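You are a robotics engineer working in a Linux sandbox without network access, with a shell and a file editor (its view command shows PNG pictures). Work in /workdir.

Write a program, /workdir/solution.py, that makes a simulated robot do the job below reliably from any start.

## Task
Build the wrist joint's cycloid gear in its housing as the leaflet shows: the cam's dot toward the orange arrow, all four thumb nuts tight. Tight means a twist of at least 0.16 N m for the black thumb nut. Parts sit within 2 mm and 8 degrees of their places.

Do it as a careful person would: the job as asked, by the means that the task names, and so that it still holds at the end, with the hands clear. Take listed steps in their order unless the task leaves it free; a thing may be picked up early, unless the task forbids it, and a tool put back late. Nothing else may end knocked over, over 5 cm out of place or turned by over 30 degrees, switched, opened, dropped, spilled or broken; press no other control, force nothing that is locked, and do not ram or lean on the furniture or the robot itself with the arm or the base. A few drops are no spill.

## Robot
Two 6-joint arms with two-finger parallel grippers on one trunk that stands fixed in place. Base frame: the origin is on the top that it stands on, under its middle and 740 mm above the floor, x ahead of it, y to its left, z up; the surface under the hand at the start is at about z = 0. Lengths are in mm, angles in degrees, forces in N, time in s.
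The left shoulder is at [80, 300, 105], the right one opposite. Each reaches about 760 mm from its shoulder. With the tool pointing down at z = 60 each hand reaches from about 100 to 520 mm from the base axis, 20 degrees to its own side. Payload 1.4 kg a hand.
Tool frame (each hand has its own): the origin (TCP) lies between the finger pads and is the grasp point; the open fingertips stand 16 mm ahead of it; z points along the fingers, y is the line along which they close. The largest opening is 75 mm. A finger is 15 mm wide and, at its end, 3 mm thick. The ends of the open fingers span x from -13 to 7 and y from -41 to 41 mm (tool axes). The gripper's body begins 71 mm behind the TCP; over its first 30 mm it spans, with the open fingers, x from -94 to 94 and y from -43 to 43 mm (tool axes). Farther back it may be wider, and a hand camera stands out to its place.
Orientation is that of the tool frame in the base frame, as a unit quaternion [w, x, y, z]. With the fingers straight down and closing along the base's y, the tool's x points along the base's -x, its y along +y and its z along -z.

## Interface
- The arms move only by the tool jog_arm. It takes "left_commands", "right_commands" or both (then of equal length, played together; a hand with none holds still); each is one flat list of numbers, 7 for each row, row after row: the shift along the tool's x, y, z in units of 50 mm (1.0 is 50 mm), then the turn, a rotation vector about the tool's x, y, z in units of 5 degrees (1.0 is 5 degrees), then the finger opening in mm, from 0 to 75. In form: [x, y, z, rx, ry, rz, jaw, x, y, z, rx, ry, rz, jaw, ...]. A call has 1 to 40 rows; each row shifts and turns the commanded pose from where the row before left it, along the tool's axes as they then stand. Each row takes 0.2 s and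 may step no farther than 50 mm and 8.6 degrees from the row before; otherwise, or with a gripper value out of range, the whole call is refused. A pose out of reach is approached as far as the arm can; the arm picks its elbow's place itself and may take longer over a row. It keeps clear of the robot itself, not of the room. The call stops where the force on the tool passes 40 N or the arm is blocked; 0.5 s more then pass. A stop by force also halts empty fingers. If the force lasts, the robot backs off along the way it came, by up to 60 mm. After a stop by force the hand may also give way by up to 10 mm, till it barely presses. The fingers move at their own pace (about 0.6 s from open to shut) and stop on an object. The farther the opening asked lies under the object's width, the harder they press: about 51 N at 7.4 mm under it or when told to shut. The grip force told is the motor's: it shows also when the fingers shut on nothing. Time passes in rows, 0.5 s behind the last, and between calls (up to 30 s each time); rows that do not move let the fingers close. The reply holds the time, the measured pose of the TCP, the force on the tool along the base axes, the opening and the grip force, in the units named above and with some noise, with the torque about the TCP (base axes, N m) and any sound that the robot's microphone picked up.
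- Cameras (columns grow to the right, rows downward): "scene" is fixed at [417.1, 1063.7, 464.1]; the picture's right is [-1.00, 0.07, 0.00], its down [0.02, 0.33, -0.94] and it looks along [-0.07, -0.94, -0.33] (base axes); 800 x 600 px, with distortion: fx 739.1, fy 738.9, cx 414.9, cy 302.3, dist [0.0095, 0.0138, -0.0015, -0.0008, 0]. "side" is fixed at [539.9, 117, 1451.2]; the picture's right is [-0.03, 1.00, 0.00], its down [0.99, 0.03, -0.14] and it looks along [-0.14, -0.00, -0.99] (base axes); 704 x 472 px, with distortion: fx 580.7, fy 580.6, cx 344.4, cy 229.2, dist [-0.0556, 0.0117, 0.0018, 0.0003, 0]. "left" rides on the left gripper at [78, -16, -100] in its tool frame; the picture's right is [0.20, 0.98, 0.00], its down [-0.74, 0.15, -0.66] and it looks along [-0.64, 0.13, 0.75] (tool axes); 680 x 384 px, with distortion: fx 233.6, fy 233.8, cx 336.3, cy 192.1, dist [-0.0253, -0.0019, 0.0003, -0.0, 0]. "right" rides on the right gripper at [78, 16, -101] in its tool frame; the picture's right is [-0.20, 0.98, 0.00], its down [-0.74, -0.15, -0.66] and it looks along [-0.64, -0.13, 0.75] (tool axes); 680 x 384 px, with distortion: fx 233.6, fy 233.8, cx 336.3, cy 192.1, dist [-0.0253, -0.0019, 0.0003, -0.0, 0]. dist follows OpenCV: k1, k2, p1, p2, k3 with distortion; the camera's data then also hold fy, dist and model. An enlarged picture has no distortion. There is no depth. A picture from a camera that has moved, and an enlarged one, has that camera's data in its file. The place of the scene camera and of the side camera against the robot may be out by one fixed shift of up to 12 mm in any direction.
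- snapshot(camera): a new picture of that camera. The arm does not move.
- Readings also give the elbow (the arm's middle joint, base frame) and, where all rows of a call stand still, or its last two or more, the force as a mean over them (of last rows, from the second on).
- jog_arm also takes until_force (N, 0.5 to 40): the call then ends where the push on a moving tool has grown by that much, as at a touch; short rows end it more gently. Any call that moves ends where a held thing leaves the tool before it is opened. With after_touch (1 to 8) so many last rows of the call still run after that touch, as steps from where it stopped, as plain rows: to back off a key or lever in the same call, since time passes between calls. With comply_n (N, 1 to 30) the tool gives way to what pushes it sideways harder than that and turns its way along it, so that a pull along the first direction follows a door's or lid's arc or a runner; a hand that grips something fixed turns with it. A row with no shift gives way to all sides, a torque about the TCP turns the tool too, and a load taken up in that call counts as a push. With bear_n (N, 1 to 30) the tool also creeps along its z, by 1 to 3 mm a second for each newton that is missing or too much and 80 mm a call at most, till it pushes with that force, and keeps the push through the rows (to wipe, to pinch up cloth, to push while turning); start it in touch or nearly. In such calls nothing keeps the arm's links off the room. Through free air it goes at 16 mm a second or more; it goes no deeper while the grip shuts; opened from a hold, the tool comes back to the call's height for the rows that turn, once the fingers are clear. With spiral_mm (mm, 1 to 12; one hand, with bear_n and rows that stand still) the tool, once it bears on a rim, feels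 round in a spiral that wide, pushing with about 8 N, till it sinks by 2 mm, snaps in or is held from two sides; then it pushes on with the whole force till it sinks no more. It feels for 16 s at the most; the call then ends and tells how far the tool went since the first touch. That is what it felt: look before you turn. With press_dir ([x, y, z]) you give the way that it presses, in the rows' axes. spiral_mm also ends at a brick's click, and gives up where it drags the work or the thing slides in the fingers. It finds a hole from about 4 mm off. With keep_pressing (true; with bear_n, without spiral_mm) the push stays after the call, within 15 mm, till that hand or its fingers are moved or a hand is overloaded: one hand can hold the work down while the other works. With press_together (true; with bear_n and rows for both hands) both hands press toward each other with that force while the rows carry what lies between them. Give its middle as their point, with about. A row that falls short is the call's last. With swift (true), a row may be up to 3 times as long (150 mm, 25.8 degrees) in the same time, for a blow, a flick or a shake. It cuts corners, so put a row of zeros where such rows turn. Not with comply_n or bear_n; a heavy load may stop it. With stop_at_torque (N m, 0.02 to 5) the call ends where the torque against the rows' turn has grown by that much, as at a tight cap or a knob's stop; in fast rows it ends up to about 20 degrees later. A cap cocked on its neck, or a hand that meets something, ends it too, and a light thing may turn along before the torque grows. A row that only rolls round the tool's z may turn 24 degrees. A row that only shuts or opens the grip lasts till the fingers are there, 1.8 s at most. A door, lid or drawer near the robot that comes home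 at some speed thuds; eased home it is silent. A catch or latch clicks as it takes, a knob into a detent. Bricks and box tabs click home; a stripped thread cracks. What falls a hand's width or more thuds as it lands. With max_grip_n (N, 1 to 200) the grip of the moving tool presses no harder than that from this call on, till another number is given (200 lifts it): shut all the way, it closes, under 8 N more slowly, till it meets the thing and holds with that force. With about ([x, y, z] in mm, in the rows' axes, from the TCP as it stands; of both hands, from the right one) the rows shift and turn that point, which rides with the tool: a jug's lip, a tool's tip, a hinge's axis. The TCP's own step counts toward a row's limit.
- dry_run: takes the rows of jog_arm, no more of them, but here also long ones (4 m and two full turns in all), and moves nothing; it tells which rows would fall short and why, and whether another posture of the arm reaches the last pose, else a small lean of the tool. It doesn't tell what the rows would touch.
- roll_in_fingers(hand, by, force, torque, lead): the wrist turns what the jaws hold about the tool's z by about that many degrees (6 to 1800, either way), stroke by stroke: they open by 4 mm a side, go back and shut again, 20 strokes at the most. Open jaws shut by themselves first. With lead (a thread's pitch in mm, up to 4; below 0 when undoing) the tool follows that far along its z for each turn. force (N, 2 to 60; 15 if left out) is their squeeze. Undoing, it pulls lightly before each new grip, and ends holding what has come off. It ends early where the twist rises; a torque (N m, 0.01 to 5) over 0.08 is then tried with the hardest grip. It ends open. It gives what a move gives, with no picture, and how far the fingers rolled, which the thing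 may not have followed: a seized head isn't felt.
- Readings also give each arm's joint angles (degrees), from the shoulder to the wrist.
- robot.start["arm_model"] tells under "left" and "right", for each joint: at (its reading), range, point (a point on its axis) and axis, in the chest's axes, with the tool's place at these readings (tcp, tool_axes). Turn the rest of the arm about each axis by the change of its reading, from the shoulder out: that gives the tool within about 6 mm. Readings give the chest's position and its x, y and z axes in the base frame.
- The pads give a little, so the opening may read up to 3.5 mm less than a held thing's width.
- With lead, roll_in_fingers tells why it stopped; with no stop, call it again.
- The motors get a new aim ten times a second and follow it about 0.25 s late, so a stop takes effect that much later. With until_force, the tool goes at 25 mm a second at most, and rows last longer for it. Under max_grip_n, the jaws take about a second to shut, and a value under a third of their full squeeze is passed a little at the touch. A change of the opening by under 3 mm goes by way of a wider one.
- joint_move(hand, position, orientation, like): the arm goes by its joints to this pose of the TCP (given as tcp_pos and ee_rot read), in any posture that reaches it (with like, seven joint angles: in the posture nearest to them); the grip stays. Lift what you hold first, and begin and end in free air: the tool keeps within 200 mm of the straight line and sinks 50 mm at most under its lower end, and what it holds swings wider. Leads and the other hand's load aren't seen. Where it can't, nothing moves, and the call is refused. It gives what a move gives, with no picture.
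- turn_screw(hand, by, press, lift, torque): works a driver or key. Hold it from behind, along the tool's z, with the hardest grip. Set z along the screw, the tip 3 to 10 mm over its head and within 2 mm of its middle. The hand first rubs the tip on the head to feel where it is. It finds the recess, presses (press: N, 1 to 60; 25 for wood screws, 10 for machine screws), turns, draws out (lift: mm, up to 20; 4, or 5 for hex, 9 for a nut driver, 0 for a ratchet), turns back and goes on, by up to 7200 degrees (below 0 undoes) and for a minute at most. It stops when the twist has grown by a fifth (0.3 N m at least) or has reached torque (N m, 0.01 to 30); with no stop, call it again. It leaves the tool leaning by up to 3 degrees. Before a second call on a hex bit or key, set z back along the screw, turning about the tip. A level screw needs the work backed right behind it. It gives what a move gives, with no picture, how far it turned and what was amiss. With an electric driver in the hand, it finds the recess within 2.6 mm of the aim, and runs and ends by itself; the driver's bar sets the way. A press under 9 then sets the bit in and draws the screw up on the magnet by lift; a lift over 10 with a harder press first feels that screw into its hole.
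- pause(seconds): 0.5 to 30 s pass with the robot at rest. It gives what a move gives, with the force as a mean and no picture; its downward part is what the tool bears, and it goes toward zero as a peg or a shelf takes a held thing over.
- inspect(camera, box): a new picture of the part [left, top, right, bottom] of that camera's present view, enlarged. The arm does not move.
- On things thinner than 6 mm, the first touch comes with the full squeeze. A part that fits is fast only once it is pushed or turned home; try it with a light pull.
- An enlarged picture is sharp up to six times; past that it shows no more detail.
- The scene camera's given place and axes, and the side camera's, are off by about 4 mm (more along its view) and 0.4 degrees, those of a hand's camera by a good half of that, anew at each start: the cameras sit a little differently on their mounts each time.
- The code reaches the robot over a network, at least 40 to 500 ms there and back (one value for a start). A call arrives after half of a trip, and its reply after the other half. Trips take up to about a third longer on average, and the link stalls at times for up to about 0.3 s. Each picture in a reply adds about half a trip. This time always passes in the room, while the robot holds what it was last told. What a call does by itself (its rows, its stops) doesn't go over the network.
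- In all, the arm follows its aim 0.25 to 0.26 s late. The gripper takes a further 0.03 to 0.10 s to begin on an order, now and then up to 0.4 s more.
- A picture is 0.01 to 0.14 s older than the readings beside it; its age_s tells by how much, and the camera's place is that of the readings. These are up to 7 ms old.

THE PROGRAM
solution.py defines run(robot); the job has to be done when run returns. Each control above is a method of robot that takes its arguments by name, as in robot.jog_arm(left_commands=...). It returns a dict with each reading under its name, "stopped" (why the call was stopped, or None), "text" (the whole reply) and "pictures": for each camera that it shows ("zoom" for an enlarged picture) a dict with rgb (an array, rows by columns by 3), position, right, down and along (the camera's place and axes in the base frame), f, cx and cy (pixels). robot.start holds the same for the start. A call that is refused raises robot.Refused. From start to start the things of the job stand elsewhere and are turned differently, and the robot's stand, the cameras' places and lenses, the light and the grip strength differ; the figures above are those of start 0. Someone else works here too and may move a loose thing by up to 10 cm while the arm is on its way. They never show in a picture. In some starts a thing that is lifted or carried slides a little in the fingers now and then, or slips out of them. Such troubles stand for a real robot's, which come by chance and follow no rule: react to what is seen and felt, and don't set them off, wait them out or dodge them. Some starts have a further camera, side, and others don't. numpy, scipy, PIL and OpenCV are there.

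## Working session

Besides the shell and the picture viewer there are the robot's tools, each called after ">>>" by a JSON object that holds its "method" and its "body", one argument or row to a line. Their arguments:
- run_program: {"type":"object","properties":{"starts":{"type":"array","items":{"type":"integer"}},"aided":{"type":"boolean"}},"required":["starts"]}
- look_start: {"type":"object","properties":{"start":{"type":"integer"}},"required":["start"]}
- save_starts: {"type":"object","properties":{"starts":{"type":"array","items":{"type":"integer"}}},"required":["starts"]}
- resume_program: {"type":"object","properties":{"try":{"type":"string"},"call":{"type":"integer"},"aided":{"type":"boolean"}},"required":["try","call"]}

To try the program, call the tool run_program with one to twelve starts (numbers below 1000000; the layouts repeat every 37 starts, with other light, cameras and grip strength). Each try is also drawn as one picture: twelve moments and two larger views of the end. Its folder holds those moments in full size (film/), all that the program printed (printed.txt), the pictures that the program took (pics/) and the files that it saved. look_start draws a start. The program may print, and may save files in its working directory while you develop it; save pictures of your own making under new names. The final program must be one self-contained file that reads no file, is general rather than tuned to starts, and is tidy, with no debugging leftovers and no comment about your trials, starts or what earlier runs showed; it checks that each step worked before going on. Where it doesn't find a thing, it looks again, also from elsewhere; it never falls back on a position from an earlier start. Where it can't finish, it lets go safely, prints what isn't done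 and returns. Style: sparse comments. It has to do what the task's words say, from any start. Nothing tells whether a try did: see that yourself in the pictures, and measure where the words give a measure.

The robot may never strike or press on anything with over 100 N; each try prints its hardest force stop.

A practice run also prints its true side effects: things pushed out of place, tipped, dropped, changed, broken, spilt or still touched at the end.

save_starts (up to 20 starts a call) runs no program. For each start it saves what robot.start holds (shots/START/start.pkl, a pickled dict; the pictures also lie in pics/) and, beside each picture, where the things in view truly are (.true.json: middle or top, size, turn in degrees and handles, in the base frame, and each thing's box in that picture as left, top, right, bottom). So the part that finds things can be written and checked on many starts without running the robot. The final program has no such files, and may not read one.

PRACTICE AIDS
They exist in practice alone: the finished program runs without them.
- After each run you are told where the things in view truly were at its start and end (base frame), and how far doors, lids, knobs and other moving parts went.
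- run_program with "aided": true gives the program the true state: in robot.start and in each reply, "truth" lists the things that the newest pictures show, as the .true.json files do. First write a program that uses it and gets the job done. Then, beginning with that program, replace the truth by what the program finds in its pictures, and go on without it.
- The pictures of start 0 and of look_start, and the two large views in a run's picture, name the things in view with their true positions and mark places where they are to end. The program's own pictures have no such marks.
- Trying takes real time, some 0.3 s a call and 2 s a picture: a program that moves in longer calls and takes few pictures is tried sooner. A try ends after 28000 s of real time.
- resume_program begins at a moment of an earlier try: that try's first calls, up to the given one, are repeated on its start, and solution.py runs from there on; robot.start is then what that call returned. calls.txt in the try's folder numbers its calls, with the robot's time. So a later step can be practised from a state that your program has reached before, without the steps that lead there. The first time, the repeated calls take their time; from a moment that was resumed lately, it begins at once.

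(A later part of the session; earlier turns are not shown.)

```bash
cd /workdir && cat mod/10_geometry.py mod/15_dev.py mod/20_vision.py mod/30_things.py
```

```text
"""Builds the cycloid gear: cam, rollers, disc, flange, bearing, cover and four thumb nuts.

The arms are calibrated on the housing with their own cameras. Every part is found by colour, measured
by fitting its edges, checked in the fingers, set in with a light push and looked at again afterwards.
Lengths are in mm and angles in radians; poses are 4 x 4 matrices.
"""
from dataclasses import dataclass
from itertools import product

import cv2
import numpy as np
from scipy.linalg import block_diag
from scipy.sparse.csgraph import dijkstra
from scipy.spatial.transform import Rotation

DEG = np.pi / 180
UP = np.array([0.0, 0.0, 1.0])
norm = np.linalg.norm


class Trouble(Exception):
    """A step did not work out."""


# ---------------------------------------------------------------- geometry

def spin(axis, angle):
    angle = np.asarray(angle, float)
    i, j = (axis + 1) % 3, (axis + 2) % 3
    T = np.zeros(angle.shape + (4, 4))
    T[..., axis, axis] = T[..., 3, 3] = 1
    T[..., i, i] = T[..., j, j] = np.cos(angle)
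    T[..., j, i] = np.sin(angle)
    T[..., i, j] = -np.sin(angle)
    return T


def shift(x=0.0, y=0.0, z=0.0):
    x, y, z = np.broadcast_arrays(x, y, z)
    T = np.zeros(x.shape + (4, 4)) + np.eye(4)
    T[..., 0, 3], T[..., 1, 3], T[..., 2, 3] = x, y, z
    return T


def upright(x, y, z, yaw=0.0):
    return shift(x, y, z) @ spin(2, yaw)


def inv(T):
    out = np.zeros_like(T)
    out[..., :3, :3] = np.swapaxes(T[..., :3, :3], -1, -2)
    out[..., :3, 3] = -np.einsum("...ij,...j->...i", out[..., :3, :3], T[..., :3, 3])
    out[..., 3, 3] = 1
    return out


def apply(T, points):
    return np.asarray(points, float) @ T[:3, :3].T + T[:3, 3]


def motion(step):
    """The pose for a rotation vector and a shift."""
    T = shift(*step[3:6])
    T[:3, :3] = cv2.Rodrigues(np.array(step[:3], float))[0]
    return T


def step_of(T):
    return np.r_[Rotation.from_matrix(T[:3, :3]).as_rotvec(), T[:3, 3]]


def unit(v):
    return v / (norm(v, axis=-1, keepdims=True) + 1e-12)


def wrap(angle, period=2 * np.pi):
    return (angle + period / 2) % period - period / 2


def yaw_of(T):
    return np.arctan2(T[..., 1, 0] - T[..., 0, 1], T[..., 0, 0] + T[..., 1, 1])


def tilt_of(T):
    return np.arccos(np.clip(T[..., 2, 2], -1, 1))


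def levelled(pose):
    return upright(*pose[:3, 3], yaw_of(pose))


def polar(radius, angle):
    return np.stack([radius * np.cos(angle), radius * np.sin(angle)], -1)


def ring_of(count, radius, first=0.0):
    return polar(radius, first + np.arange(count) * 2 * np.pi / count)


import time as _t, pickle as _p, os as _os, zlib as _z  #dev
np.set_printoptions(precision=2, suppress=True, linewidth=250)  #dev
_T0 = _t.process_time(); _NOW = [0.0]; _N = [0]  #dev
def log(*a):  #dev
    with open("log.txt", "a") as f: print("%6.1f %4.0f" % (_NOW[0], _t.process_time() - _T0), *[round(float(x), 2) if isinstance(x, (float, np.floating)) else x for x in a], file=f)  #dev
def rec(**d):  #dev
    with open("rec.pkl", "ab") as f: _p.dump(dict(d, t=_NOW[0]), f)  #dev
def odd(reply):  #dev
    _NOW[0] = reply["time"]  #dev
    for l in reply["text"].split("\n"):  #dev
        if l.split(":")[0].replace("left_", "").replace("right_", "") not in ("time", "tcp_pos", "ee_rot", "force", "torque", "grip_width", "gripper_force", "joint angles", "elbow", "chest position", "chest axes", "mean force", "stops so far") and "joints allow" not in l: log("  !", l[:260])  #dev
def _name(shape): return next((k.name for k in KINDS if k.shape is shape), "housing" if shape is HOUSING else "closed" if shape is CLOSED_HOUSING else None)  #dev
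def show(name, picture, *items):  #dev
    im = (255 * (picture.rgb[:, :, ::-1] / 255.0) ** 0.8).astype("u1").copy(); _N[0] += 1  #dev
    for it, col in zip(items, [(0, 0, 255), (0, 255, 0), (255, 0, 255)] * 9):  #dev
        for u in outline(picture, *it)[1]: cv2.circle(im, tuple(int(x) for x in u * 16), 14, col, -1, cv2.LINE_AA, 4)  #dev
    it = items[0] if items else (None, None)  #dev
    rec(what="show", n=_N[0], name=name, key=_z.crc32(picture.rgb[::8, ::8].tobytes()), place=picture.place, kind=_name(it[0]), pose=it[1], others=[(_name(s), p) for s, p in (it[2] if len(it) > 2 else []) if _name(s)], jaw=getattr(picture, "jaw", None), mount=picture.hand and picture.hand[1])  #dev
    cv2.imwrite("ov_%03d_%s.jpg" % (_N[0], name.replace(" ", "_")), im, [1, 80]); return _N[0]  #dev
# ---------------------------------------------------------------- pictures and edge fitting

class Picture:
    def __init__(self, data):
        self.rgb = np.ascontiguousarray(data["rgb"])
        self.height, self.width = self.rgb.shape[:2]
        u, _, v = np.linalg.svd(np.array([data["right"], data["down"], data["along"]], float).T)
        self.told = shift(*data["position"])
        self.told[:3, :3] = u @ v
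        self.place = self.told
        self.f = float(data["f"])
        self.K = np.array([[self.f, 0, data["cx"]], [0, data.get("fy") or self.f, data["cy"]], [0, 0, 1.0]])
        self.dist = np.zeros(5) if data.get("dist") is None else np.array(data["dist"], float)
        self.hand = None
        self.cache = {}

    def pixels(self, points):
        """Where points given in the camera's frame show."""
        points = np.asarray(points, float)
        depth = np.maximum(points[..., 2], 1e-3)
        x, y = points[..., 0] / depth, points[..., 1] / depth
        k1, k2, p1, p2 = self.dist[:4]
        r = np.minimum(x * x + y * y, 4.0)
        gain = 1 + k1 * r + k2 * r * r
        x, y = x * gain + 2 * p1 * x * y + p2 * (r + 2 * x * x), y * gain + p1 * (r + 2 * y * y) + 2 * p2 * x * y
        return np.stack([x, y], -1) * self.K.diagonal()[:2] + self.K[:2, 2]

    def project(self, points):
        return self.pixels(apply(inv(self.place), points))

    def rays(self, uv):
        flat = cv2.undistortPoints(np.asarray(uv, float).reshape(-1, 1, 2), self.K, self.dist).reshape(-1, 2)
        return unit(np.c_[flat, np.ones(len(flat))]) @ self.place[:3, :3].T

    def on_level(self, uv, z):
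        rays = self.rays(uv)
        return self.place[:3, 3] + rays * ((z - self.place[2, 3]) / np.minimum(rays[:, 2], -1e-3))[:, None]

    def inside(self, uv, border=3):
        return ((uv >= border) & (uv <= np.array([self.width, self.height]) - 1 - border)).all(-1)

    def tones(self):
        """The picture with its dark tones lifted, so that black parts show their edges."""
        if "tones" not in self.cache:
            self.cache["tones"] = 90 * np.log(cv2.GaussianBlur(self.rgb.astype("f"), (0, 0), 0.8) + 20)
        return self.cache["tones"]

    def edge_maps(self, scale):
        """How clearly an edge of each of twelve directions passes each pixel of the shrunk picture."""
        if scale not in self.cache:
            small = cv2.resize(self.tones(), None, fx=scale, fy=scale, interpolation=cv2.INTER_AREA)
            gx, gy = cv2.Sobel(small, -1, 1, 0) / 8, cv2.Sobel(small, -1, 0, 1) / 8
            across = [norm(gx * np.cos(a) + gy * np.sin(a), axis=2) for a in np.arange(12) * np.pi / 12]
            clear = [np.maximum(across[k] - 1.5 * across[k - 6], 0) for k in range(12)]
            self.cache[scale] = [cv2.GaussianBlur((c / (c + 4)).astype("f"), (0, 0), 0.7) for c in clear]
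        return self.cache[scale]


def behind_posts(points, eye, posts):
    """Which points upright cylinders (x, y, radius, bottom, top) hide from the eye."""
    posts = np.asarray(posts, float).reshape(-1, 1, 5)
    ray = eye - points
    rise = np.where(abs(ray[:, 2]) < 1e-6, 1e-6, ray[:, 2])
    ends = np.clip([(posts[..., 3] + 0.1 - points[:, 2]) / rise, (posts[..., 4] - 0.1 - points[:, 2]) / rise], 0, 1)
    first, last = ends.min(0), ends.max(0)
    offset = points[:, :2] - posts[..., :2]
    t = np.clip(-(offset * ray[:, :2]).sum(-1) / ((ray[:, :2] ** 2).sum(-1) + 1e-9), first, last)
    return ((last > first) & (norm(offset + t[..., None] * ray[:, :2], axis=-1) < posts[..., 2] - 0.25)).any(0)


def behind_block(points, eye, planes):
    """Which points a convex block (rows of outward normal and offset) hides from the eye."""
    height = points @ planes[:, :3].T + planes[:, 3]
    rate = (eye - points) @ planes[:, :3].T
    t = -height / np.where(abs(rate) < 1e-9, 1e-9, rate)
    enter = np.where(rate < 0, t, 0).max(1).clip(0)
    leave = np.where(rate >= 0, t, 1).min(1).clip(None, 1)
    return enter < leave


def box_planes(low, high):
    return np.r_[np.c_[np.eye(3), -np.array(high)], np.c_[-np.eye(3), np.array(low)]]


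class Shape:
    """The edges that a thing shows, and the solids with which it hides what lies behind."""

    def __init__(self):
        self.samples = np.zeros((0, 9))
        self.walls, self.posts, self.blocks = [], [], []

    def curve(self, points, tangents, facing=0.0):
        """Edge samples; with facing they count only where the eye lies to that side of them."""
        rows = np.c_[points, unit(tangents), np.broadcast_to(facing, points.shape)]
        self.samples = np.r_[self.samples, rows]

    def line(self, a, b, spacing=3.0, facing=0.0):
        a, b = np.array(a, float), np.array(b, float)
        count = max(3, int(norm(b - a) / spacing))
        self.curve(a + (b - a) * (np.arange(count)[:, None] + 0.5) / count, np.tile(b - a, (count, 1)), facing)

    def circle(self, radius, z, centre=(0, 0), side=0, span=np.pi):
        """A level circle: all of it, the half near the eye (side 1) or the far half (side -1)."""
        count = int(np.clip(radius * span * 1.2, 10, 48))
        angle = ((np.arange(count) + 0.5) / count * 2 - 1) * span
        out = np.c_[polar(1.0, angle), np.zeros(count)]
        self.curve(out * radius + [*centre, z], np.cross(UP, out), out * side)

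    def post(self, radius, bottom, top, centre=(0, 0), outline=True):
        self.posts.append((*centre, radius, bottom, top))
        if outline:
            self.walls.append(self.posts[-1])

    def plate(self, half, bottom, top):
        self.blocks.append(box_planes([0.3 - half, 0.3 - half, bottom + 0.1], [half - 0.3, half - 0.3, top - 0.1]))
        for k in range(4):
            turn = spin(2, k * np.pi / 2)
            for z, side in ((top, -1), (bottom, 1)):
                self.line(*apply(turn, [[half, 4 - half, z], [half, half - 4, z]]), 4.0, side * turn[:3, 0])

    def add(self, other, z):
        """Takes in another shape, raised by z."""
        self.samples = np.r_[self.samples, other.samples + z * np.eye(9)[2]]
        self.walls += [(x, y, radius, bottom + z, top + z) for x, y, radius, bottom, top in other.walls]
        self.posts += [(x, y, radius, bottom + z, top + z) for x, y, radius, bottom, top in other.posts]
        self.blocks += [planes @ shift(z=-z) for planes in other.blocks]
        return self

    def hides(self, points, eye):
        hidden = behind_posts(points, eye, self.posts) if self.posts else np.zeros(len(points), bool)
        for planes in self.blocks:
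            hidden |= behind_block(points, eye, planes)
        return hidden

    def edges(self, eye):
        rows = self.samples[((eye - self.samples[:, :3]) * self.samples[:, 6:]).sum(1) >= 0]
        points, tangents = [rows[:, :3]], [rows[:, 3:6]]
        for x, y, radius, bottom, top in self.walls:
            toward = eye[:2] - (x, y)
            half = np.arccos(min(1.0, radius / (norm(toward) + 1e-9)))
            z = np.linspace(bottom, top, int(np.clip((top - bottom) / 1.8, 3, 8)) + 2)[1:-1]
            for spot in polar(radius, np.arctan2(toward[1], toward[0]) + np.array([half, -half])) + (x, y):
                points.append(np.c_[np.tile(spot, (len(z), 1)), z])
                tangents.append(np.tile(UP, (len(z), 1)))
        points, tangents = np.vstack(points), np.vstack(tangents)
        shown = ~self.hides(points, eye)
        return points[shown], tangents[shown]


@dataclass
class Fit:
    pose: np.ndarray
    quality: float = 0.0
    count: int = 0
    information: np.ndarray = None


def unhidden(picture, points, others):
    """Which points (room frame) show in the picture, given the hand and other (shape, pose) pairs."""
    shown = picture.inside(picture.project(points)) & (apply(inv(picture.place), points)[:, 2] > 20)
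    if picture.hand:
        others = [*others, (picture.hand[0], picture.place @ picture.hand[1])]
    for shape, pose in others:
        if shown.any():
            back = inv(pose)
            shown[shown] = ~shape.hides(apply(back, points[shown]), apply(back, picture.place[:3, 3]))
    return shown


def outline(picture, shape, pose, others=()):
    """The visible edge samples of a shape: its points, their pixels and the edges' normals there."""
    seen = inv(picture.place) @ pose
    points, tangents = shape.edges(inv(seen)[:3, 3])
    shown = unhidden(picture, apply(pose, points), others)
    points, tangents = points[shown], tangents[shown]
    uv = picture.pixels(apply(seen, points))
    along = unit(picture.pixels(apply(seen, points + 0.1 * tangents)) - uv)
    return points, uv, np.c_[-along[:, 1], along[:, 0]]


def nearest_edges(picture, uv, normals, reach):
    """How far along each normal the likeliest edge lies, and how strong it is."""
    pitch = max(0.5, reach / 16)
    steps = np.arange(-np.ceil(reach / pitch) - 2, np.ceil(reach / pitch) + 3) * pitch
    strips = []
    for aside in (-1.5, 0, 1.5):
        spots = (uv + aside * normals[:, ::-1] * (1, -1))[:, None] + steps[:, None] * normals[:, None]
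        strips.append(cv2.remap(picture.tones(), spots.astype("f"), None, cv2.INTER_CUBIC,
                                borderMode=cv2.BORDER_REPLICATE))
    profile = sum(strips) / 3
    slope = norm(profile[:, 2:] - profile[:, :-2], axis=2) / (2 * pitch)
    crosswise = norm(strips[2] - strips[0], axis=2)[:, 2:-2] / 3
    before, middle, after, steps = slope[:, :-2], slope[:, 1:-1], slope[:, 2:], steps[2:-2]
    peaks = np.where((middle >= before) & (middle > after) & (middle > 1.6 * crosswise), middle, 0)
    best = (np.sqrt(peaks) * np.exp(-(steps / reach) ** 2)).argmax(1)
    a, b, c, strength = (v[np.arange(len(uv)), best] for v in (before, middle, after, peaks))
    return steps[best] + pitch * np.clip(0.5 * (a - c) / np.minimum(a - 2 * b + c, -1e-6), -1, 1), strength


def refine(pictures, shape, pose, spread, reach, others=(), expected=None):
    """Fits a shape's pose to the edges within reach; spread is the doubt about the expected pose."""
    expected = pose if expected is None else expected
    prior = np.diag(1 / np.square(spread)) if np.ndim(spread) == 1 else np.linalg.inv(spread)
    fit = Fit(pose, information=np.zeros((6, 6)))
    for width in np.r_[np.geomspace(max(reach, 0.7), 0.5, 5), 0.5]:
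        rows, total = [], 0
        for picture in pictures:
            points, uv, normals = outline(picture, shape, fit.pose, others)
            if len(points) == 0:
                continue
            seen = inv(picture.place) @ fit.pose
            C = apply(seen, points)
            pixel = np.median(C[:, 2]) / picture.f
            gap, strength = nearest_edges(picture, uv, normals, max(2.0, width / pixel))
            pull = np.c_[normals, -(normals * C[:, :2]).sum(1) / C[:, 2]] @ seen[:3, :3]
            pull *= (pixel * picture.f / C[:, 2])[:, None]
            rows.append(np.c_[np.cross(points, pull), pull, gap * pixel, np.clip(strength / 3, 0, 1) ** 2,
                              np.full(len(gap), np.hypot(0.5 * pixel, 0.1))][strength > 0.7])
            total += len(points)
        if sum(map(len, rows)) < 8:
            return Fit(fit.pose, count=total, information=np.zeros((6, 6)))
        rows = np.vstack(rows)
        J, gap, trust, noise = rows[:, :6], rows[:, 6], rows[:, 7], rows[:, 8]
        drift, step = step_of(inv(expected) @ fit.pose), np.zeros(6)
        for _ in range(4):
            weight = trust / (2 * noise) ** 2 / (1 + ((gap - J @ step) / np.maximum(noise, width / 4)) ** 2)
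            information = J.T @ (J * weight[:, None])
            step = np.linalg.solve(information + prior, J.T @ (weight * gap) - prior @ drift)
        fit = Fit(fit.pose @ motion(step), (abs(gap - J @ step) < 2 * noise).sum() / total, total, information)
    return fit


def scan(picture, shape, poses, span, others=(), size=90.0, keep=1):
    """Slides each guess up to span across the view; gives the poses whose edges match best."""
    found = []
    scale = None
    for pose in poses:
        _, uv, normals = outline(picture, shape, pose, others)
        if len(uv) < 12:
            continue
        centre = apply(inv(picture.place), pose[:3, 3])
        if scale is None:
            scale = min(1.0, round(size / max(np.ptp(uv, axis=0).max(), 1.0), 1) + 0.05)
            pad = int(np.clip(span * picture.f / centre[2] * scale, 2, 120))
            maps = [np.pad(m, pad + 2, constant_values=0.1) for m in picture.edge_maps(scale)]
        cells = np.rint((uv + 0.5) * scale - 0.5).astype(int) + 2
        bins = np.rint(np.arctan2(normals[:, 1], normals[:, 0]) / np.pi * 12).astype(int) % 12
        score = sum(maps[b][v:v + 2 * pad + 1, u:u + 2 * pad + 1] for b, (u, v) in zip(bins, cells)) / (len(uv) + 10)
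        for _ in range(keep):
            v, u = np.unravel_index(score.argmax(), score.shape)
            middle = uv.mean(0)
            a, b = picture.rays([middle, middle + (np.array([u, v]) - pad) / scale])
            found.append((float(score[v, u]), shift(*(b - a) * norm(centre)) @ pose))
            score[max(v - 3, 0):v + 4, max(u - 3, 0):u + 4] = 0
    return sorted(found, key=lambda item: -item[0])


# ---------------------------------------------------------------- the things of the job

# The housing's frame: origin on top of its plate, x toward the arrow, y toward the leaflet.
PLATE_HEIGHT = 56.0
ECCENTRIC = 2.5
PINS = ring_of(8, 36.3)
STUDS = ring_of(4, 50.5 * np.sqrt(2), np.pi / 4)
DISC_PINS = ring_of(7, 18.6, np.pi / 7)
STUD_TOP = 50.15
COVER_SEAT = 30.0
NUT_SEAT = 38.0
NUT_TRAVEL = 6.5
THREAD_PITCH = 1.0


def housing_shape():
    shape = Shape()
    shape.plate(63, -12, 0)
    shape.blocks.append(box_planes([-52, -52, -PLATE_HEIGHT], [52, 52, -12]))
    arrow = [(47.5, -6, 0), (59.5, 0, 0), (47.5, 6, 0)]
    for k in range(3):
        shape.line(arrow[k - 1], arrow[k], 2.0)
    for pin in PINS:
        shape.post(3.5, 0, 14.8, pin)
        shape.circle(3.5, 0, pin)
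        shape.circle(2.3, 16, pin)
    for stud in STUDS:
        shape.post(7, 0, 29.75, stud)
        shape.post(2.9, 29.75, STUD_TOP - 1, stud)
        for radius, z in ((7, 0), (7, 29.75), (2.9, 29.75), (1.95, STUD_TOP)):
            shape.circle(radius, z, stud)
    shape.post(4.75, 0, 17.4, outline=False)
    shape.post(2.8, 17.4, 27)
    shape.circle(4.75, 0, span=2.1)
    shape.circle(4.75, 17.4, span=2.1)
    shape.circle(1.6, 28)
    return shape


def roller_shape():
    shape = Shape()
    shape.post(7, 1.05, 14.95)
    for radius, z in ((7, 1.05), (5.95, 0), (4.5, 0)):
        shape.circle(radius, z)
        shape.circle(radius, 16 - z)
    shape.circle(3.8, 15.3, side=-1)
    return shape


def cam_shape():
    shape = Shape()
    shape.post(10.5, 0, 16.1)
    shape.post(9.45, 16.1, 18, outline=False)
    shape.circle(10.5, 0)
    shape.circle(10.5, 16.1, side=1)
    shape.circle(9.45, 18)
    shape.circle(2.45, 18, (6.4, 0))
    for z in (0, 18):
        shape.circle(5.35, z, (-ECCENTRIC, 0), span=2.24)
        shape.line((-ECCENTRIC - 3.4, -4.1, z), (-ECCENTRIC - 3.4, 4.1, z), 1.5)
    return shape


def disc_shape():
    shape = Shape()
    t = (np.arange(112) + 0.5) * 2 * np.pi / 112
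    out = np.c_[unit(polar(36.3, t) - polar(8 * ECCENTRIC, 8 * t)), 0 * t]
    rim = np.c_[polar(36.3, t) - polar(ECCENTRIC, 8 * t), 0 * t] - 7.63 * out
    shape.curve(rim + 10 * UP, np.cross(UP, out))
    shape.curve(rim, np.cross(UP, out), out)
    shape.circle(10.85, 10)
    shape.post(26.3, 0, 10, outline=False)
    for pin in DISC_PINS:
        shape.post(8, 0, 10, unit(pin) * 23.3, outline=False)
        shape.post(2.5, 10, 23.5, pin)
        shape.circle(2.5, 10, pin)
        shape.circle(1.5, 24.5, pin)
    return shape


def flange_shape():
    shape = Shape()
    shape.post(28, 0, 7.05)
    shape.post(12.4, 7.05, 10.9, outline=False)
    shape.post(9.5, 10.9, 38.65)
    for radius, z in ((28, 0), (28, 7.05), (12.4, 7.05), (12.4, 10.9), (9.5, 10.9), (8.05, 40.1)):
        shape.circle(radius, z)
    for hole in DISC_PINS:
        shape.circle(5.58, 7.05, hole)
        shape.circle(5.58, 0, hole)
    return shape


def bearing_shape():
    shape = Shape()
    shape.post(18, 0.95, 9)
    for radius, z, side in ((18, 0.95, 0), (18, 9, -1), (9.77, 9.2, 1)):
        shape.circle(radius, z, side=side)
    for radius, z in ((15.73, 10), (12.07, 10), (15.73, 0), (12.07, 0)):
        shape.circle(radius, z)
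    return shape


def cover_shape():
    shape = Shape()
    shape.plate(63.25, 0, 8.1)
    shape.post(24.1, 8.1, 21.9)
    for radius, z in ((24.1, 8.1), (24.1, 21.9), (11.2, 21.9)):
        shape.circle(radius, z)
    for hole in STUDS:
        shape.circle(3.35, 8.1, hole)
    return shape


def nut_shape():
    shape = Shape()
    shape.post(11.55, 6.2, 15)
    shape.post(7, 0, 6.2)
    for radius, z in ((7, 0), (3.25, 0), (7, 6.2), (11.55, 6.2), (11.35, 15), (3.25, 15)):
        shape.circle(radius, z)
    return shape


@dataclass(eq=False)
class Kind:
    name: str
    shape: Shape
    colour: str
    radius: float
    height: float
    folds: int        # turns about its axis that leave it alike; 0 if it is round
    width: float      # between the fingers
    tips: tuple       # heights over its foot at which the fingertips may stand, the best first
    seats: list       # in the housing's frame
    mouth: float      # height of its foot over the plate where it first meets something
    lies: tuple       # tilts in degrees at which it can lie after a fall

    def lowest(self, poses):
        return (poses[..., 2, :3] @ self.shape.samples[:, :3].T).min(-1) + poses[..., 2, 3]

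    def middle(self, pose):
        return apply(pose, UP * self.height / 2)

    def waist(self, pose):
        """The point of its axis that comes between the pads."""
        return apply(pose, UP * (self.tips[0] + 5))

    def resting(self, spot, tilt, heading, turn=0.0):
        pose = upright(*spot[:2], 0, heading) @ spin(1, tilt) @ upright(0, 0, -self.height / 2, turn)
        return shift(z=-self.lowest(pose)) @ pose


HOUSING = housing_shape()
CLOSED_HOUSING = housing_shape().add(cover_shape(), COVER_SEAT)
CAM = Kind("cam", cam_shape(), "black", 10.5, 18, 1, 21, (5, 9), [shift(ECCENTRIC)], 28, (90, 180))
ROLLER = Kind("roller", roller_shape(), "gold", 7, 16, 0, 14, (3.5, 7), [shift(*pin) for pin in PINS], 16, (90,))
DISC = Kind("disc", disc_shape(), "orange", 31, 24.5, 7, 41.3, (13, 17.5), [shift(ECCENTRIC)], 18, ())
FLANGE = Kind("flange", flange_shape(), "blue", 28, 40.1, 7, 19, (22,), [shift(z=18.4)], 28, (120,))
BEARING = Kind("bearing", bearing_shape(), "red", 18, 10, 0, 36, (2,), [shift(z=29.5)], 58.5, (90,))
COVER = Kind("cover", cover_shape(), "white", 89, 21.9, 4, 48.2, (10.7,), [shift(z=COVER_SEAT)], STUD_TOP, ())
NUT = Kind("thumb nut", nut_shape(), "black", 11.6, 15, 0, 23.1, (4.5,),
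           [shift(*STUDS[k], NUT_SEAT + NUT_TRAVEL) for k in (0, 2, 1, 3)], STUD_TOP, (90, 180))
KINDS = [CAM, ROLLER, DISC, FLANGE, BEARING, COVER, NUT]


@dataclass(eq=False)
class Thing:
    kind: Kind
    pose: np.ndarray
    seat: int = None
    moves: int = 0
    tight: bool = False

    def middle(self):
        return self.kind.middle(self.pose)

    def on_table(self):
        return self.kind.lowest(self.pose) < 1
```

```bash
cd /workdir && cat mod/40_body.py mod/45_arm.py mod/50_sight.py mod/60_room.py
```

```text
# ---------------------------------------------------------------- the robot's body

LINKS = [(2, (0, 0, 0)), (1, (20, 0, 105)), (1, (0, 0, 264)), (1, (-60, 0, 245)), (0, (0, 0, 74)), (2, (0, 0, 35.3))]
FLANGE_TO_TCP = (44, 0, 131)
LOWEST = np.array([-140, -80, 12, -87, -70, -116]) * DEG
HIGHEST = np.array([140, 115, 170, 87, 70, 116]) * DEG
READY = np.array([0, -35, 100, 85, 0, 0]) * DEG
# A finger at steps along the tool's z: how far it flares toward -x and how thick it is.
FINGER = [(16, -5.5, 3), (9, -11, 4), (2, -16.5, 5.5), (-9, -25, 7.5), (-20, -35, 11), (-31, -45, 16), (-43, -61, 21),
          (-55, -94, 27)]


def frames(q, base):
    """The poses of the six links and of the tool, stacked on the third axis from the end."""
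    T, out = shift(*base), []
    for k, (axis, offset) in enumerate(LINKS):
        T = T @ shift(*offset) @ spin(axis, q[..., k])
        out.append(T)
    return np.stack(out + [T @ shift(*FLANGE_TO_TCP)], -3)


def solve(T, base):
    """The joint angles for tool poses, with the elbow up; NaN where out of reach."""
    wrist = (T @ shift(-44, 0, -166.3))[..., :3, 3] - base
    turn = np.arctan2(wrist[..., 1], wrist[..., 0])
    M = spin(2, -turn) @ T
    swing = np.arcsin(np.clip(-M[..., 1, 2], -1, 1))
    pitch = np.arctan2(M[..., 0, 2], M[..., 2, 2]) % (2 * np.pi)
    roll = yaw_of(spin(0, -swing) @ spin(1, -pitch) @ M)
    out, up = norm(wrist[..., :2], axis=-1) - 20 - 74 * np.sin(pitch), wrist[..., 2] - 105 - 74 * np.cos(pitch)
    upper, fore = 264.0, np.hypot(245, 60)
    cosine = (out ** 2 + up ** 2 - upper ** 2 - fore ** 2) / (2 * upper * fore)
    bend = np.arccos(np.where(abs(cosine) <= 1, cosine, np.nan))
    shoulder = np.arctan2(out, up) - np.arctan2(fore * np.sin(bend), upper + fore * np.cos(bend))
    elbow = bend + np.arctan2(60, 245)
    return np.stack([turn, shoulder, elbow, pitch - shoulder - elbow, swing, roll], -1)


def body_balls(side, jaw):
    """Balls that fill the arm: rows of link number, centre and radius."""
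    balls = [(1, 0, 0, z, 44) for z in (130, 195, 264)] + [(2, -45, 0, 50, 46)]
    balls += [(2, -60, 0, z, 42) for z in (105, 150, 200, 245)]
    balls += [(3, 0, 0, 35, 38), (3, -55, 0, 74, 45), (4, 0, 0, 0, 40), (4, 0, 0, 35, 36)]
    balls += [(6, -44, 0, -105, 36), (6, -80, 0, -102, 20), (6, 86, -18 * side, -109, 19)]
    balls += [(6, x, -side * (x + 40) / 8, -112, 10) for x in (0, 20, 40, 60)]
    balls += [(6, x, y, -80, 18) for x in (-80, -42, -5) for y in (-30, 30)]
    for z, flare, thick in FINGER:
        radius = thick / 2
        for x in np.linspace(flare + radius, 7 - radius, 4):
            balls += [(6, x, way * (jaw / 2 + radius), min(z, 16 - radius), radius) for way in (-1, 1)]
    return np.array(balls, float)


def hand_shape(jaw):
    """What the hand hides from its own camera, in the tool's frame."""
    shape = Shape()
    shape.blocks.append(box_planes([-96, -jaw / 2 - 40, -92], [13, jaw / 2 + 40, -60]))
    for (z0, x0, t0), (z1, x1, t1) in zip([FINGER[k] for k in (0, 3, 5)], [FINGER[k] for k in (3, 5, 7)]):
        for way in (-1, 1):
            flare, back = unit(np.array([z1 - z0, 0, x0 - x1])), unit(np.array([0, way * (z0 - z1), t1 - t0]))
            shape.blocks.append(np.array([
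                [1, 0, 0, -8], [0, 0, 1, -z0 - 1], [0, 0, -1, z1 - 6], [0, -way, 0, jaw / 2 - 0.3],
                [*flare, -flare @ (x0, 0, z0) - 1], [*back, -back @ (0, way * (jaw / 2 + t0), z0) - 1]]))
    return shape


def fingertip_shape():
    """The outlines of the wide open fingertips, in the tool's frame."""
    shape = Shape()
    for way in (-1, 1):
        for a, b in (((6.5, 40.3, 14), (6.5, 44.1, -7)), ((-5.5, 37.8, 14), (-26.4, 38.8, -7)),
                     ((5, 37.5, 13.8), (-3, 37.5, 13.8)), ((6.7, 38.1, 13.8), (6.7, 40.2, 13.8))):
            shape.line(np.multiply(a, (1, way, 1)), np.multiply(b, (1, way, 1)), 1.2)
    return shape


def distance_to(shape, points):
    """How far points in a shape's frame are from its solids; less than the truth near a block's corners."""
    nearest = np.full(len(points), np.inf)
    for x, y, radius, bottom, top in shape.posts:
        out = np.hypot(points[:, 0] - x, points[:, 1] - y) - radius
        over = np.maximum(bottom - points[:, 2], points[:, 2] - top)
        nearest = np.minimum(nearest, np.hypot(out.clip(0), over.clip(0)) + np.maximum(out, over).clip(None, 0))
    for planes in shape.blocks:
        nearest = np.minimum(nearest, (points @ planes[:, :3].T + planes[:, 3]).max(1))
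    return nearest


def leaflet_shape():
    """The leaflet on its stand; the origin is the middle of its lower edge."""
    shape = Shape()
    slope = np.array([0, np.sin(30 * DEG), np.cos(30 * DEG)])
    corners = [np.array([x, 0, 3]) + slope * up for x, up in ((-210, 0), (210, 0), (210, 297), (-210, 297))]
    for k in range(4):
        shape.line(corners[k - 1], corners[k], 8.0)
    shape.blocks.append(np.r_[box_planes([-209, 0, -5], [209, 175, 258]), [[0, -slope[2], slope[1], -1.0]]])
    return shape


def solid(posts=(), boxes=()):
    shape = Shape()
    shape.posts, shape.blocks = list(posts), [box_planes(*box) for box in boxes]
    return shape


FINGERTIPS = fingertip_shape()
LEAFLET = leaflet_shape()
LEAFLET_PLACE = shift(0, 145, -PLATE_HEIGHT)
WALL = solid(boxes=[([-2000, 362, -100], [2000, 900, 2000])])
POLE = [(solid([(0, 0, 54, 0, 50), (0, 0, 44, 0, 115)]), np.eye(4)),
        (solid([(0, 0, 26, 0, 900)]), shift(-4, 0, 100) @ spin(1, -18.6 * DEG))]
ARM_FOOT = solid([(0, 0, 44, 0, 60), (5, 0, 56, 55, 150)], [([-38, -103, -5], [38, 103, 4])])
HOUSING_FOOT = solid(boxes=[([-58, -58, -56], [58, 58, -49]), ([-77, -12, -56], [77, 12, -45])])
HOUSING_BULK = solid(boxes=[([-64, -64, -56], [64, 64, 30])], posts=[(*stud, 4, 30, 52) for stud in STUDS])


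# ---------------------------------------------------------------- one arm

class Arm:
    """Joint angles are those of the motors; poses are true ones, by way of the calibration."""

    # Doubts about the joints' zeros, the foot's place and the camera's seat.
    DOUBT = np.r_[np.array([3, 2, 3, 4, 4, 3]) * DEG, 12, 12, 12, [0.3 * DEG] * 3, 2.3, 2.3, 3.5]

    def __init__(self, robot, name):
        self.robot, self.name, self.side = robot, name, 1 if name == "left" else -1
        self.foot = np.array([60.0, 300.0 * self.side, 0.0])
        self.read(robot.start)
        self.lens = Picture(robot.start["pictures"][name])
        self.told_mount = inv(self.told) @ self.lens.told
        self.aim, self.jaw = self.told, 75.0
        self.error = np.zeros(15)
        self.sightings, self.fingertips = [], None
        self.certainty = np.eye(15)
        self.load = self.hold = self.first_hold = None
        self.rest = np.array([-10 * self.side, -35, 70, 75, 0, 0]) * DEG

    def read(self, reply):
        w, x, y, z = reply[self.name + "_ee_rot"]
        self.told = shift(*reply[self.name + "_tcp_pos"])
        self.told[:3, :3] = Rotation.from_quat([x, y, z, w]).as_matrix()
        angles = np.array(reply[self.name + "_joint angles"], float) * DEG
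        rough = (angles[[0, 1, 3, 4, 5, 6]] - [0, 0, 0, 0, np.pi / 2, 0]) * np.where([1, 0, 0, 0, 1, 1], -self.side, 1)
        exact = solve(self.told, self.foot)
        self.q = exact if abs(exact - rough).max() < 0.5 * DEG else rough
        self.width = float(reply[self.name + "_grip_width"])
        self.force = np.array(reply[self.name + "_force"], float)
        self.torque = np.array(reply[self.name + "_torque"], float)
        self.reply = reply  #dev

    def frames(self, q, error=None):
        error = self.error if error is None else error
        return frames(q + error[:6], self.foot + error[6:9])

    def tool(self, q=None):
        return self.frames(self.q if q is None else q)[..., 6, :, :]

    def mount(self, error=None):
        return self.told_mount @ motion((self.error if error is None else error)[9:])

    def camera(self, q=None, error=None):
        return self.frames(self.q if q is None else q, error)[..., 6, :, :] @ self.mount(error)

    def joints(self, T, spare=0.0):
        """The joint angles for tool poses; NaN where one is out of reach or nearer than spare to a limit."""
        q = solve(T, self.foot + self.error[6:9]) - self.error[:6]
        with np.errstate(invalid="ignore"):
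            fine = ((q > LOWEST + spare) & (q < HIGHEST - spare)).all(-1) & (q[..., 2] > 17 * DEG + spare)
        return np.where(fine[..., None], q, np.nan)

    def aimed(self):
        q = solve(self.aim, self.foot)
        return self.q if np.isnan(q).any() else q

    def held_pose(self):
        return self.tool() @ self.hold

    def cargo(self):
        return (self.load.kind.shape, self.hold) if self.load else None

    def holds(self, kind):
        return -4.5 < self.width - kind.width < 3

    def calibrate(self, housing):
        """Fits the arm's errors to all that its camera has seen of the housing and the fingertips."""
        q = np.array([s[0] for s in self.sightings])
        seen = np.array([s[1] for s in self.sightings])
        whiten = np.array([s[2] for s in self.sightings])

        def misfit(error):
            gaps = inv(housing) @ self.camera(q, error) @ seen
            steps = np.c_[Rotation.from_matrix(gaps[:, :3, :3]).as_rotvec(), gaps[:, :3, 3]]
            rest = [error / self.DOUBT]
            if self.fingertips is not None:
                rest.append(apply(self.mount(error), self.fingertips) / 0.25)
            return np.r_[np.einsum("nij,nj->ni", whiten, steps).ravel(), np.concatenate(rest)]

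        for round_ in range(5):
            gaps = misfit(self.error)
            J = np.array([misfit(self.error + step * 1e-4) - gaps for step in np.diag(self.DOUBT)]).T / 1e-4
            weight = np.ones(len(gaps))
            if round_ > 1:
                weight[:6 * len(q)] = np.repeat(1 / (1 + (gaps[:6 * len(q)].reshape(-1, 6) ** 2).sum(1) / 20), 6)
            self.certainty = J.T @ (J * weight[:, None])
            self.error = self.error - self.DOUBT * np.linalg.solve(self.certainty, J.T @ (weight * gaps))
        self.chi = norm(gaps[:6 * len(q)].reshape(-1, 6), axis=1)  #dev

    def learn(self, fit, housing):
        """Takes in a sighting of the housing from where the arm stands."""
        seen = inv(self.camera()) @ fit.pose
        lever = apply(inv(fit.pose), self.frames(self.q)[4, :3, 3])
        sway = np.r_[np.eye(3), np.cross(lever, np.eye(3)).T] * 0.08 * DEG
        doubt = np.linalg.inv(fit.information + 1e-6 * np.eye(6)) + sway @ sway.T + np.diag([0, 0, 0, 0.1, 0.1, 0.1])
        self.sightings.append((self.q, seen, np.linalg.inv(np.linalg.cholesky(doubt))))
        self.calibrate(housing)

    # ---- pictures

    def picture(self, reply, name):
        picture = Picture(reply["pictures"][name])
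        told = picture.told @ inv(self.told_mount)
        q = solve(told, self.foot)
        if abs(q - self.q).max() < 3 * DEG:
            self.told, self.q = told, q
        picture.place = self.camera()
        picture.hand = (hand_shape(self.width - 1.2 * bool(self.load)), inv(self.mount()))
        picture.jaw = self.width - 1.2 * bool(self.load)  #dev
        return picture

    def snapshot(self):
        return self.picture(self.robot.snapshot(camera=self.name), self.name)

    def zoom(self, points):
        """An enlarged picture that takes in these points."""
        size = np.array([self.lens.width, self.lens.height])
        uv = self.lens.pixels(apply(inv(self.camera()), points)).clip(0, size)
        half = size * np.clip((np.ptp(uv, axis=0) / size).max(), 1 / 6, 1) / 2
        middle = np.clip((uv.min(0) + uv.max(0)) / 2, half, size - half)
        box = np.rint(np.r_[middle - half, middle + half]).astype(int).tolist()
        return self.picture(self.robot.inspect(camera=self.name, box=box), "zoom")

    # ---- moves

    def rows(self, path):
        """The rows that lead the commanded pose through these joint angles, and where they end."""
        poses = np.r_[[self.aim], frames(np.array(path), self.foot)[:, 6]]
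        steps = np.array([step_of(T) for T in inv(poses[:-1]) @ poses[1:]])
        rows = np.c_[steps[:, 3:] / 50, steps[:, :3] / DEG / 5, np.full(len(steps), self.jaw)]
        return rows.ravel().tolist(), poses[-1]

    def play(self, path):
        """Runs through joint angles, a row for each."""
        for first in range(0, len(path), 40):
            rows, end = self.rows(path[first:first + 40])
            _before = (self.aimed(), self.q)  #dev
            try:
                reply = self.robot.jog_arm(**{self.name + "_commands": rows})
            except self.robot.Refused as refusal:
                raise Trouble(f"a move was refused: {refusal}")
            self.read(reply)
            self.aim = end
            odd(reply); rec(what="move", arm=self.name, before=_before, path=np.array(path[first:first + 40]), q=self.q, force=self.force, torque=self.torque, load=self.load and self.load.kind.name, jaw=self.jaw, width=self.width)  #dev
            if reply["stopped"] or "out of reach" in reply["text"]:
                self.aim_anew(reply)
                raise Trouble(f"the {self.name} arm was stopped: {reply['stopped'] or 'out of reach'}")

    def aim_anew(self, reply):
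        """After a call was cut short, sets the commanded pose to a known one."""
        self.aim = self.told
        wanted = shift(z=3) @ self.told
        try:
            self.read(self.robot.joint_move(hand=self.name, position=wanted[:3, 3].tolist(),
                                            orientation=np.roll(Rotation.from_matrix(wanted[:3, :3]).as_quat(), 1).tolist(),
                                            like=list(reply[self.name + "_joint angles"])))
            self.aim = wanted
            odd(self.reply); log("ANEW", (self.aimed() - self.q) / DEG)  #dev
        except self.robot.Refused as refusal:
            print(f"the {self.name} arm stays as it is: {refusal}")

    def paced(self, corners, pace):
        """Joint angles along straight joint moves, at most pace mm a row, with a soft start and end."""
        fine = np.vstack([corners[:1]] + [np.linspace(a, b, 3 + int(abs(b - a).max() / DEG))[1:]
                                          for a, b in zip(corners, corners[1:])])
        T = frames(fine, self.foot)[:, 6]
        turned = Rotation.from_matrix((inv(T[:-1]) @ T[1:])[:, :3, :3]).magnitude()
        cost = np.maximum(norm(np.diff(T[:, :3, 3], axis=0), axis=1), turned / DEG * 5.6) / pace
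        cost = np.r_[0, np.cumsum(cost + 1e-9)]
        for count in range(1, 999):
            strides = np.minimum(np.minimum(np.arange(count), np.arange(count)[::-1]) * 0.35 + 0.35, 1)
            if strides.sum() >= cost[-1]:
                break
        marks = np.cumsum(strides) / strides.sum() * cost[-1]
        return np.array([np.interp(marks, cost, column) for column in fine.T]).T

    def move(self, corners, pace=45.0):
        self.play(self.paced(np.vstack([self.aimed(), corners]), pace))

    def steer(self, goal, pace=14.0, lead=0.0):
        """Aims the tool straight at a pose."""
        start = self.tool()
        step = step_of(inv(start) @ goal)
        path = self.joints(np.array([start @ motion(step * t) for t in np.linspace(0, 1, 7)[1:]]))
        if np.isnan(path[-1]).any():
            raise Trouble(f"the {self.name} arm cannot reach there")
        self.move(np.clip(path[~np.isnan(path[:, 0])] + lead, LOWEST - DEG, HIGHEST + DEG), pace)
        log("    steer", (goal - start)[:3, 3], "->", (self.tool() - goal)[:3, 3], "lag", (self.aimed() - self.q) / DEG, self.force)  #dev

    def nudge(self, goal, pace=14.0):
        """Steers with the aim as far ahead as the joints now lag."""
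        self.steer(goal, pace, np.clip(self.aimed() - self.q, -2 * DEG, 2 * DEG))

    def settle(self, goal, within=0.5, point=(0, 0, 8)):
        """Nudges the aim till the readings put a point of the tool where the goal has it."""
        wanted = self.joints(goal)
        for _ in range(3):
            miss = apply(goal, point) - apply(self.tool(), point)
            if norm(miss * (1, 1, 0.6)) < within or np.isnan(wanted).any():
                return
            self.move([np.clip(self.aimed() + 0.8 * (wanted - self.q), LOWEST - DEG, HIGHEST + DEG)])
            log("    settle", miss, "->", apply(goal, point) - apply(self.tool(), point))  #dev

    def grip(self, opening):
        self.jaw = float(np.clip(opening, 0, 75))
        self.play([self.aimed()])


# ---------------------------------------------------------------- colours

def chroma(picture):
    """Per pixel: log of red over green, log of green over blue, log of green."""
    if "chroma" not in picture.cache:
        red, green, blue = cv2.split(np.log(cv2.GaussianBlur(picture.rgb.astype("f"), (0, 0), 0.8) + 8))
        picture.cache["chroma"] = np.dstack([red - green, green - blue, green])
    return picture.cache["chroma"]


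def pixel_grid(picture, step):
    return np.mgrid[step // 2:picture.height:step, step // 2:picture.width:step].transpose(1, 2, 0)[..., ::-1]


def table_tone(picture):
    """The chroma of the blue table top, which tells this camera's colour cast."""
    uv = pixel_grid(picture, 6).reshape(-1, 2)
    spots = picture.on_level(uv, 0)
    values = chroma(picture)[uv[:, 1], uv[:, 0]]
    values = values[(norm(spots[:, :2] - (300, 0), axis=1) < 450) & (values[:, 2] > 4.1)]
    usual = np.array([-0.15, -0.17])
    values = values[norm(values[:, :2] - usual, axis=1) < 0.18]
    if len(values) < 60:
        return np.r_[usual, 4.8]
    seeds = values[::len(values) // 60, :2]
    near = norm(values[:, :2] - seeds[:, None], axis=2) < 0.03
    return np.median(values[near[(near.sum(1) * np.exp(-12 * seeds.sum(1))).argmax()]], axis=0)


def colours(picture, tone):
    warm, yellow, light = cv2.split((chroma(picture) - tone).astype("f"))
    grey = (abs(warm - 0.13) < 0.13) & (abs(yellow - 0.13) < 0.15)
    return {"table": (abs(warm) < 0.06) & (abs(yellow) < 0.07) & (light > -0.7),
            "gold": (yellow > 0.33) & (yellow > 1.4 * warm) & (warm > 0.14),
            "orange": (warm > 0.36) & (yellow > 0.5 * warm) & (yellow < 1.35 * warm),
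            "red": (warm > 0.27) & (yellow < 0.55 * warm),
            "blue": (warm < -0.08) & (yellow < -0.09),
            "black": grey & (light < -0.55),
            "white": grey & (warm > 0.1) & (light > 0.05)}


def patches(mask, least=4):
    """The connected patches of a mask: their centres, their areas and a rim of pixels round each."""
    count, labels, stats, centres = cv2.connectedComponentsWithStats(mask.astype("u1"))
    for k in range(1, count):
        left, top, width, height, area = stats[k]
        if area >= least:
            window = np.s_[max(top - 7, 0):top + height + 7, max(left - 7, 0):left + width + 7]
            away = cv2.distanceTransform((labels[window] != k).astype("u1"), cv2.DIST_L2, 3)
            rim = np.zeros(mask.shape, bool)
            rim[window] = (away > 3) & (away < 7)
            yield centres[k], area, rim


def housing_guesses(picture):
    """Poses of the housing that put its arrow on an orange patch, the likeliest first."""
    masks = colours(picture, table_tone(picture))
    found = []
    for centre, area, rim in patches(masks["orange"], 3):
        spot = picture.on_level([centre], PLATE_HEIGHT)[0]
        ray = apply(inv(picture.place), spot)
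        size = area * ray[2] ** 3 / picture.f ** 2 / (picture.place[2, 3] - PLATE_HEIGHT)
        if 8 < size < 200 and norm(spot[:2]) < 750 and masks["white"][rim].mean() > 0.25:
            poses = [upright(*spot, yaw) @ shift(-51.5) for yaw in np.arange(0, 360, 4) * DEG]
            found += scan(picture, HOUSING, poses, 12, size=70)[:2]
    return sorted(found, key=lambda item: -item[0])


# ---------------------------------------------------------------- what stands where

class Room:
    def __init__(self, arms):
        self.arms = arms
        self.housing = None
        self.leaflet = None
        self.things = []

    def loose(self, kind=None):
        held = [arm.load for arm in self.arms]
        return [t for t in self.things if t.seat is None and t not in held and kind in (None, t.kind)]

    def built(self, kind=None):
        return [t for t in self.things if t.seat is not None and kind in (None, t.kind)]

    def balls(self, arm, q, jaw, load=None):
        """The centres and radii of an arm's balls, with those of a (shape, hold) in its fingers."""
        balls = body_balls(arm.side, jaw)
        if load:
            points = apply(load[1], load[0].samples[::5, :3])
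            balls = np.r_[balls, np.c_[np.full(len(points), 6), points, np.ones(len(points))]]
        links = arm.frames(q)[:, :, :3]
        centres = np.empty((len(q), len(balls), 3))
        for link in range(1, 7):
            own = balls[:, 0] == link
            centres[:, own] = balls[own, 1:4] @ links[:, link, :, :3].swapaxes(1, 2) + links[:, link, None, :, 3]
        return centres, balls[:, 4], balls[:, 0]

    def arm_bulk(self, arm, links=range(7)):
        centres, radii, link = self.balls(arm, arm.q[None], arm.width)
        return solid([(x, y, r, z - r, z + r) for (x, y, z), r, k in zip(centres[0], radii, link)
                      if r > 9 and k in links])

    def fixtures(self):
        """The solids that stay put, each with its pose and the berth to give it."""
        found = [(shape, pose, 10) for shape, pose in POLE]
        found += [(ARM_FOOT, shift(*arm.foot + arm.error[6:9]), 4) for arm in self.arms]
        if self.housing is not None:
            found += [(WALL, self.housing, 5), (HOUSING_FOOT, self.housing, 0)]
            unseen = [self.housing @ LEAFLET_PLACE @ shift(x, -10) for x in (-70, 70)]
            found += [(LEAFLET, pose, 5) for pose in (unseen if self.leaflet is None else [self.leaflet])]
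        return found

    def screens(self, arm, but=None, near=None):
        """What may hide a thing from an arm's camera, besides its own hand; near a point, only what stands there."""
        found = [(shape, pose) for shape, pose, _ in self.fixtures()]
        if near is None:
            found += [(self.arm_bulk(other, range(3 if other is arm else 7)), np.eye(4)) for other in self.arms]
        found += [(t.kind.shape, t.pose) for t in self.things if t is not but and t is not arm.load
                  and (near is None or norm(t.middle() - near) < 150 + t.kind.radius)]
        if arm.load and arm.load is not but:
            found.append((arm.load.kind.shape, arm.held_pose()))
        return found + [(HOUSING, self.housing)] * (self.housing is not None and but is not HOUSING)

    def clearance(self, arm, q, jaw, load=None, enough=60.0):
        """How far the arm keeps from everything, for each row of joint angles; the other arm is at rest."""
        centres, radii, link = self.balls(arm, np.atleast_2d(q), jaw, load)
        gaps = np.minimum(centres[..., 2] - radii, enough)
        solids = [(shape, pose, berth, None) for shape, pose, berth in self.fixtures()]
        solids += [(t.kind.shape, t.pose, 0, t.kind.radius + t.kind.height) for t in self.things if t is not arm.load]
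        if self.housing is not None:
            solids.append((HOUSING, self.housing, 0, 105))
        for shape, pose, berth, bound in solids:
            if bound:
                near = norm(centres - pose[:3, 3], axis=-1) - radii - bound < gaps.min(1, keepdims=True)
            else:
                near = np.broadcast_to(radii > 3 if shape is WALL else link > 1, gaps.shape)
            rows, columns = np.nonzero(near)
            if len(rows):
                away = distance_to(shape, apply(inv(pose), centres[near])) - radii[columns] - berth
                gaps[near] = np.minimum(gaps[near], away)
        big = radii > 7
        other = self.arms[arm is self.arms[0]]
        there, sizes, _ = self.balls(other, other.rest[None], 75)
        for mine, theirs, size, berth in ((big, there[:, sizes > 7], sizes[sizes > 7], 20),
                                          (big & (link == 6), centres[:, link < 3], radii[link < 3], 0)):
            apart = norm(centres[:, mine, None] - theirs[:, None], axis=-1) - radii[mine, None] - size - berth
            gaps[:, mine] = np.minimum(gaps[:, mine], apart.min(-1))
        return gaps.min(1)

    def route(self, arm, goal, berth, rng):
        """Corners of a short way in joint space that keeps a berth, less only near its ends."""
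        load, jaw = arm.cargo(), max(arm.jaw, arm.width)
        ends = np.array([arm.aimed(), goal])
        end_gaps = self.clearance(arm, ends, jaw, load)
        end_tools = arm.tool(ends)
        weights = np.array([1, 1, 0.8, 0.7, 0.6, 0.5])

        def free(q):
            away = norm(arm.tool(q)[:, None, :3, 3] - end_tools[:, :3, 3], axis=-1)
            needed = np.minimum(berth, (end_gaps - 1 - 0.15 * end_gaps.clip(0) + 0.08 * away).min(1))
            return self.clearance(arm, q, jaw, load, enough=berth + 1) >= needed

        def passable(a, b):
            return free(np.linspace(a, b, 3 + int(norm((b - a) * weights) / DEG / 1.2))).all()

        if passable(*ends):
            return ends[1:]
        raised = np.vstack([arm.joints(shift(z=rise) @ end_tools @ spin(1, -lean * DEG))
                            for rise, lean in ((30, 0), (60, 0), (60, 12), (110, 15), (170, 30))])
        nodes = np.r_[ends, raised[~np.isnan(raised[:, 0])]]
        checked = {}
        for spread in (0.1, 0.25, 0.5):
            blend = rng.random((40, 1))
            extra = ends[0] + blend * (ends[1] - ends[0])
            extra[:, 1:4] += rng.random((40, 1)) * (READY[1:4] - extra[:, 1:4])
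            extra = np.clip(extra + rng.normal(0, spread, extra.shape), LOWEST, HIGHEST)
            extra = extra[(extra[:, 2] > 25 * DEG) & (extra[:, 1:4].sum(1) < 3.6)]
            nodes = np.r_[nodes, extra[free(extra)]]
            lengths = norm((nodes[:, None] - nodes) * weights, axis=-1) + 0.05
            for _ in range(60):
                for edge, good in checked.items():
                    if not good:
                        lengths[edge] = lengths[edge[::-1]] = np.inf
                before = dijkstra(lengths, indices=1, return_predecessors=True)[1]
                if before[0] < 0:
                    break
                way = [0]
                while way[-1] != 1:
                    way.append(before[way[-1]])
                for edge in zip(way, way[1:]):
                    if edge not in checked:
                        checked[edge] = passable(*nodes[list(edge)])
                    if not checked[edge]:
                        break
                else:
                    return nodes[way[1:]]
        raise Trouble(f"no free way for the {arm.name} arm")
```

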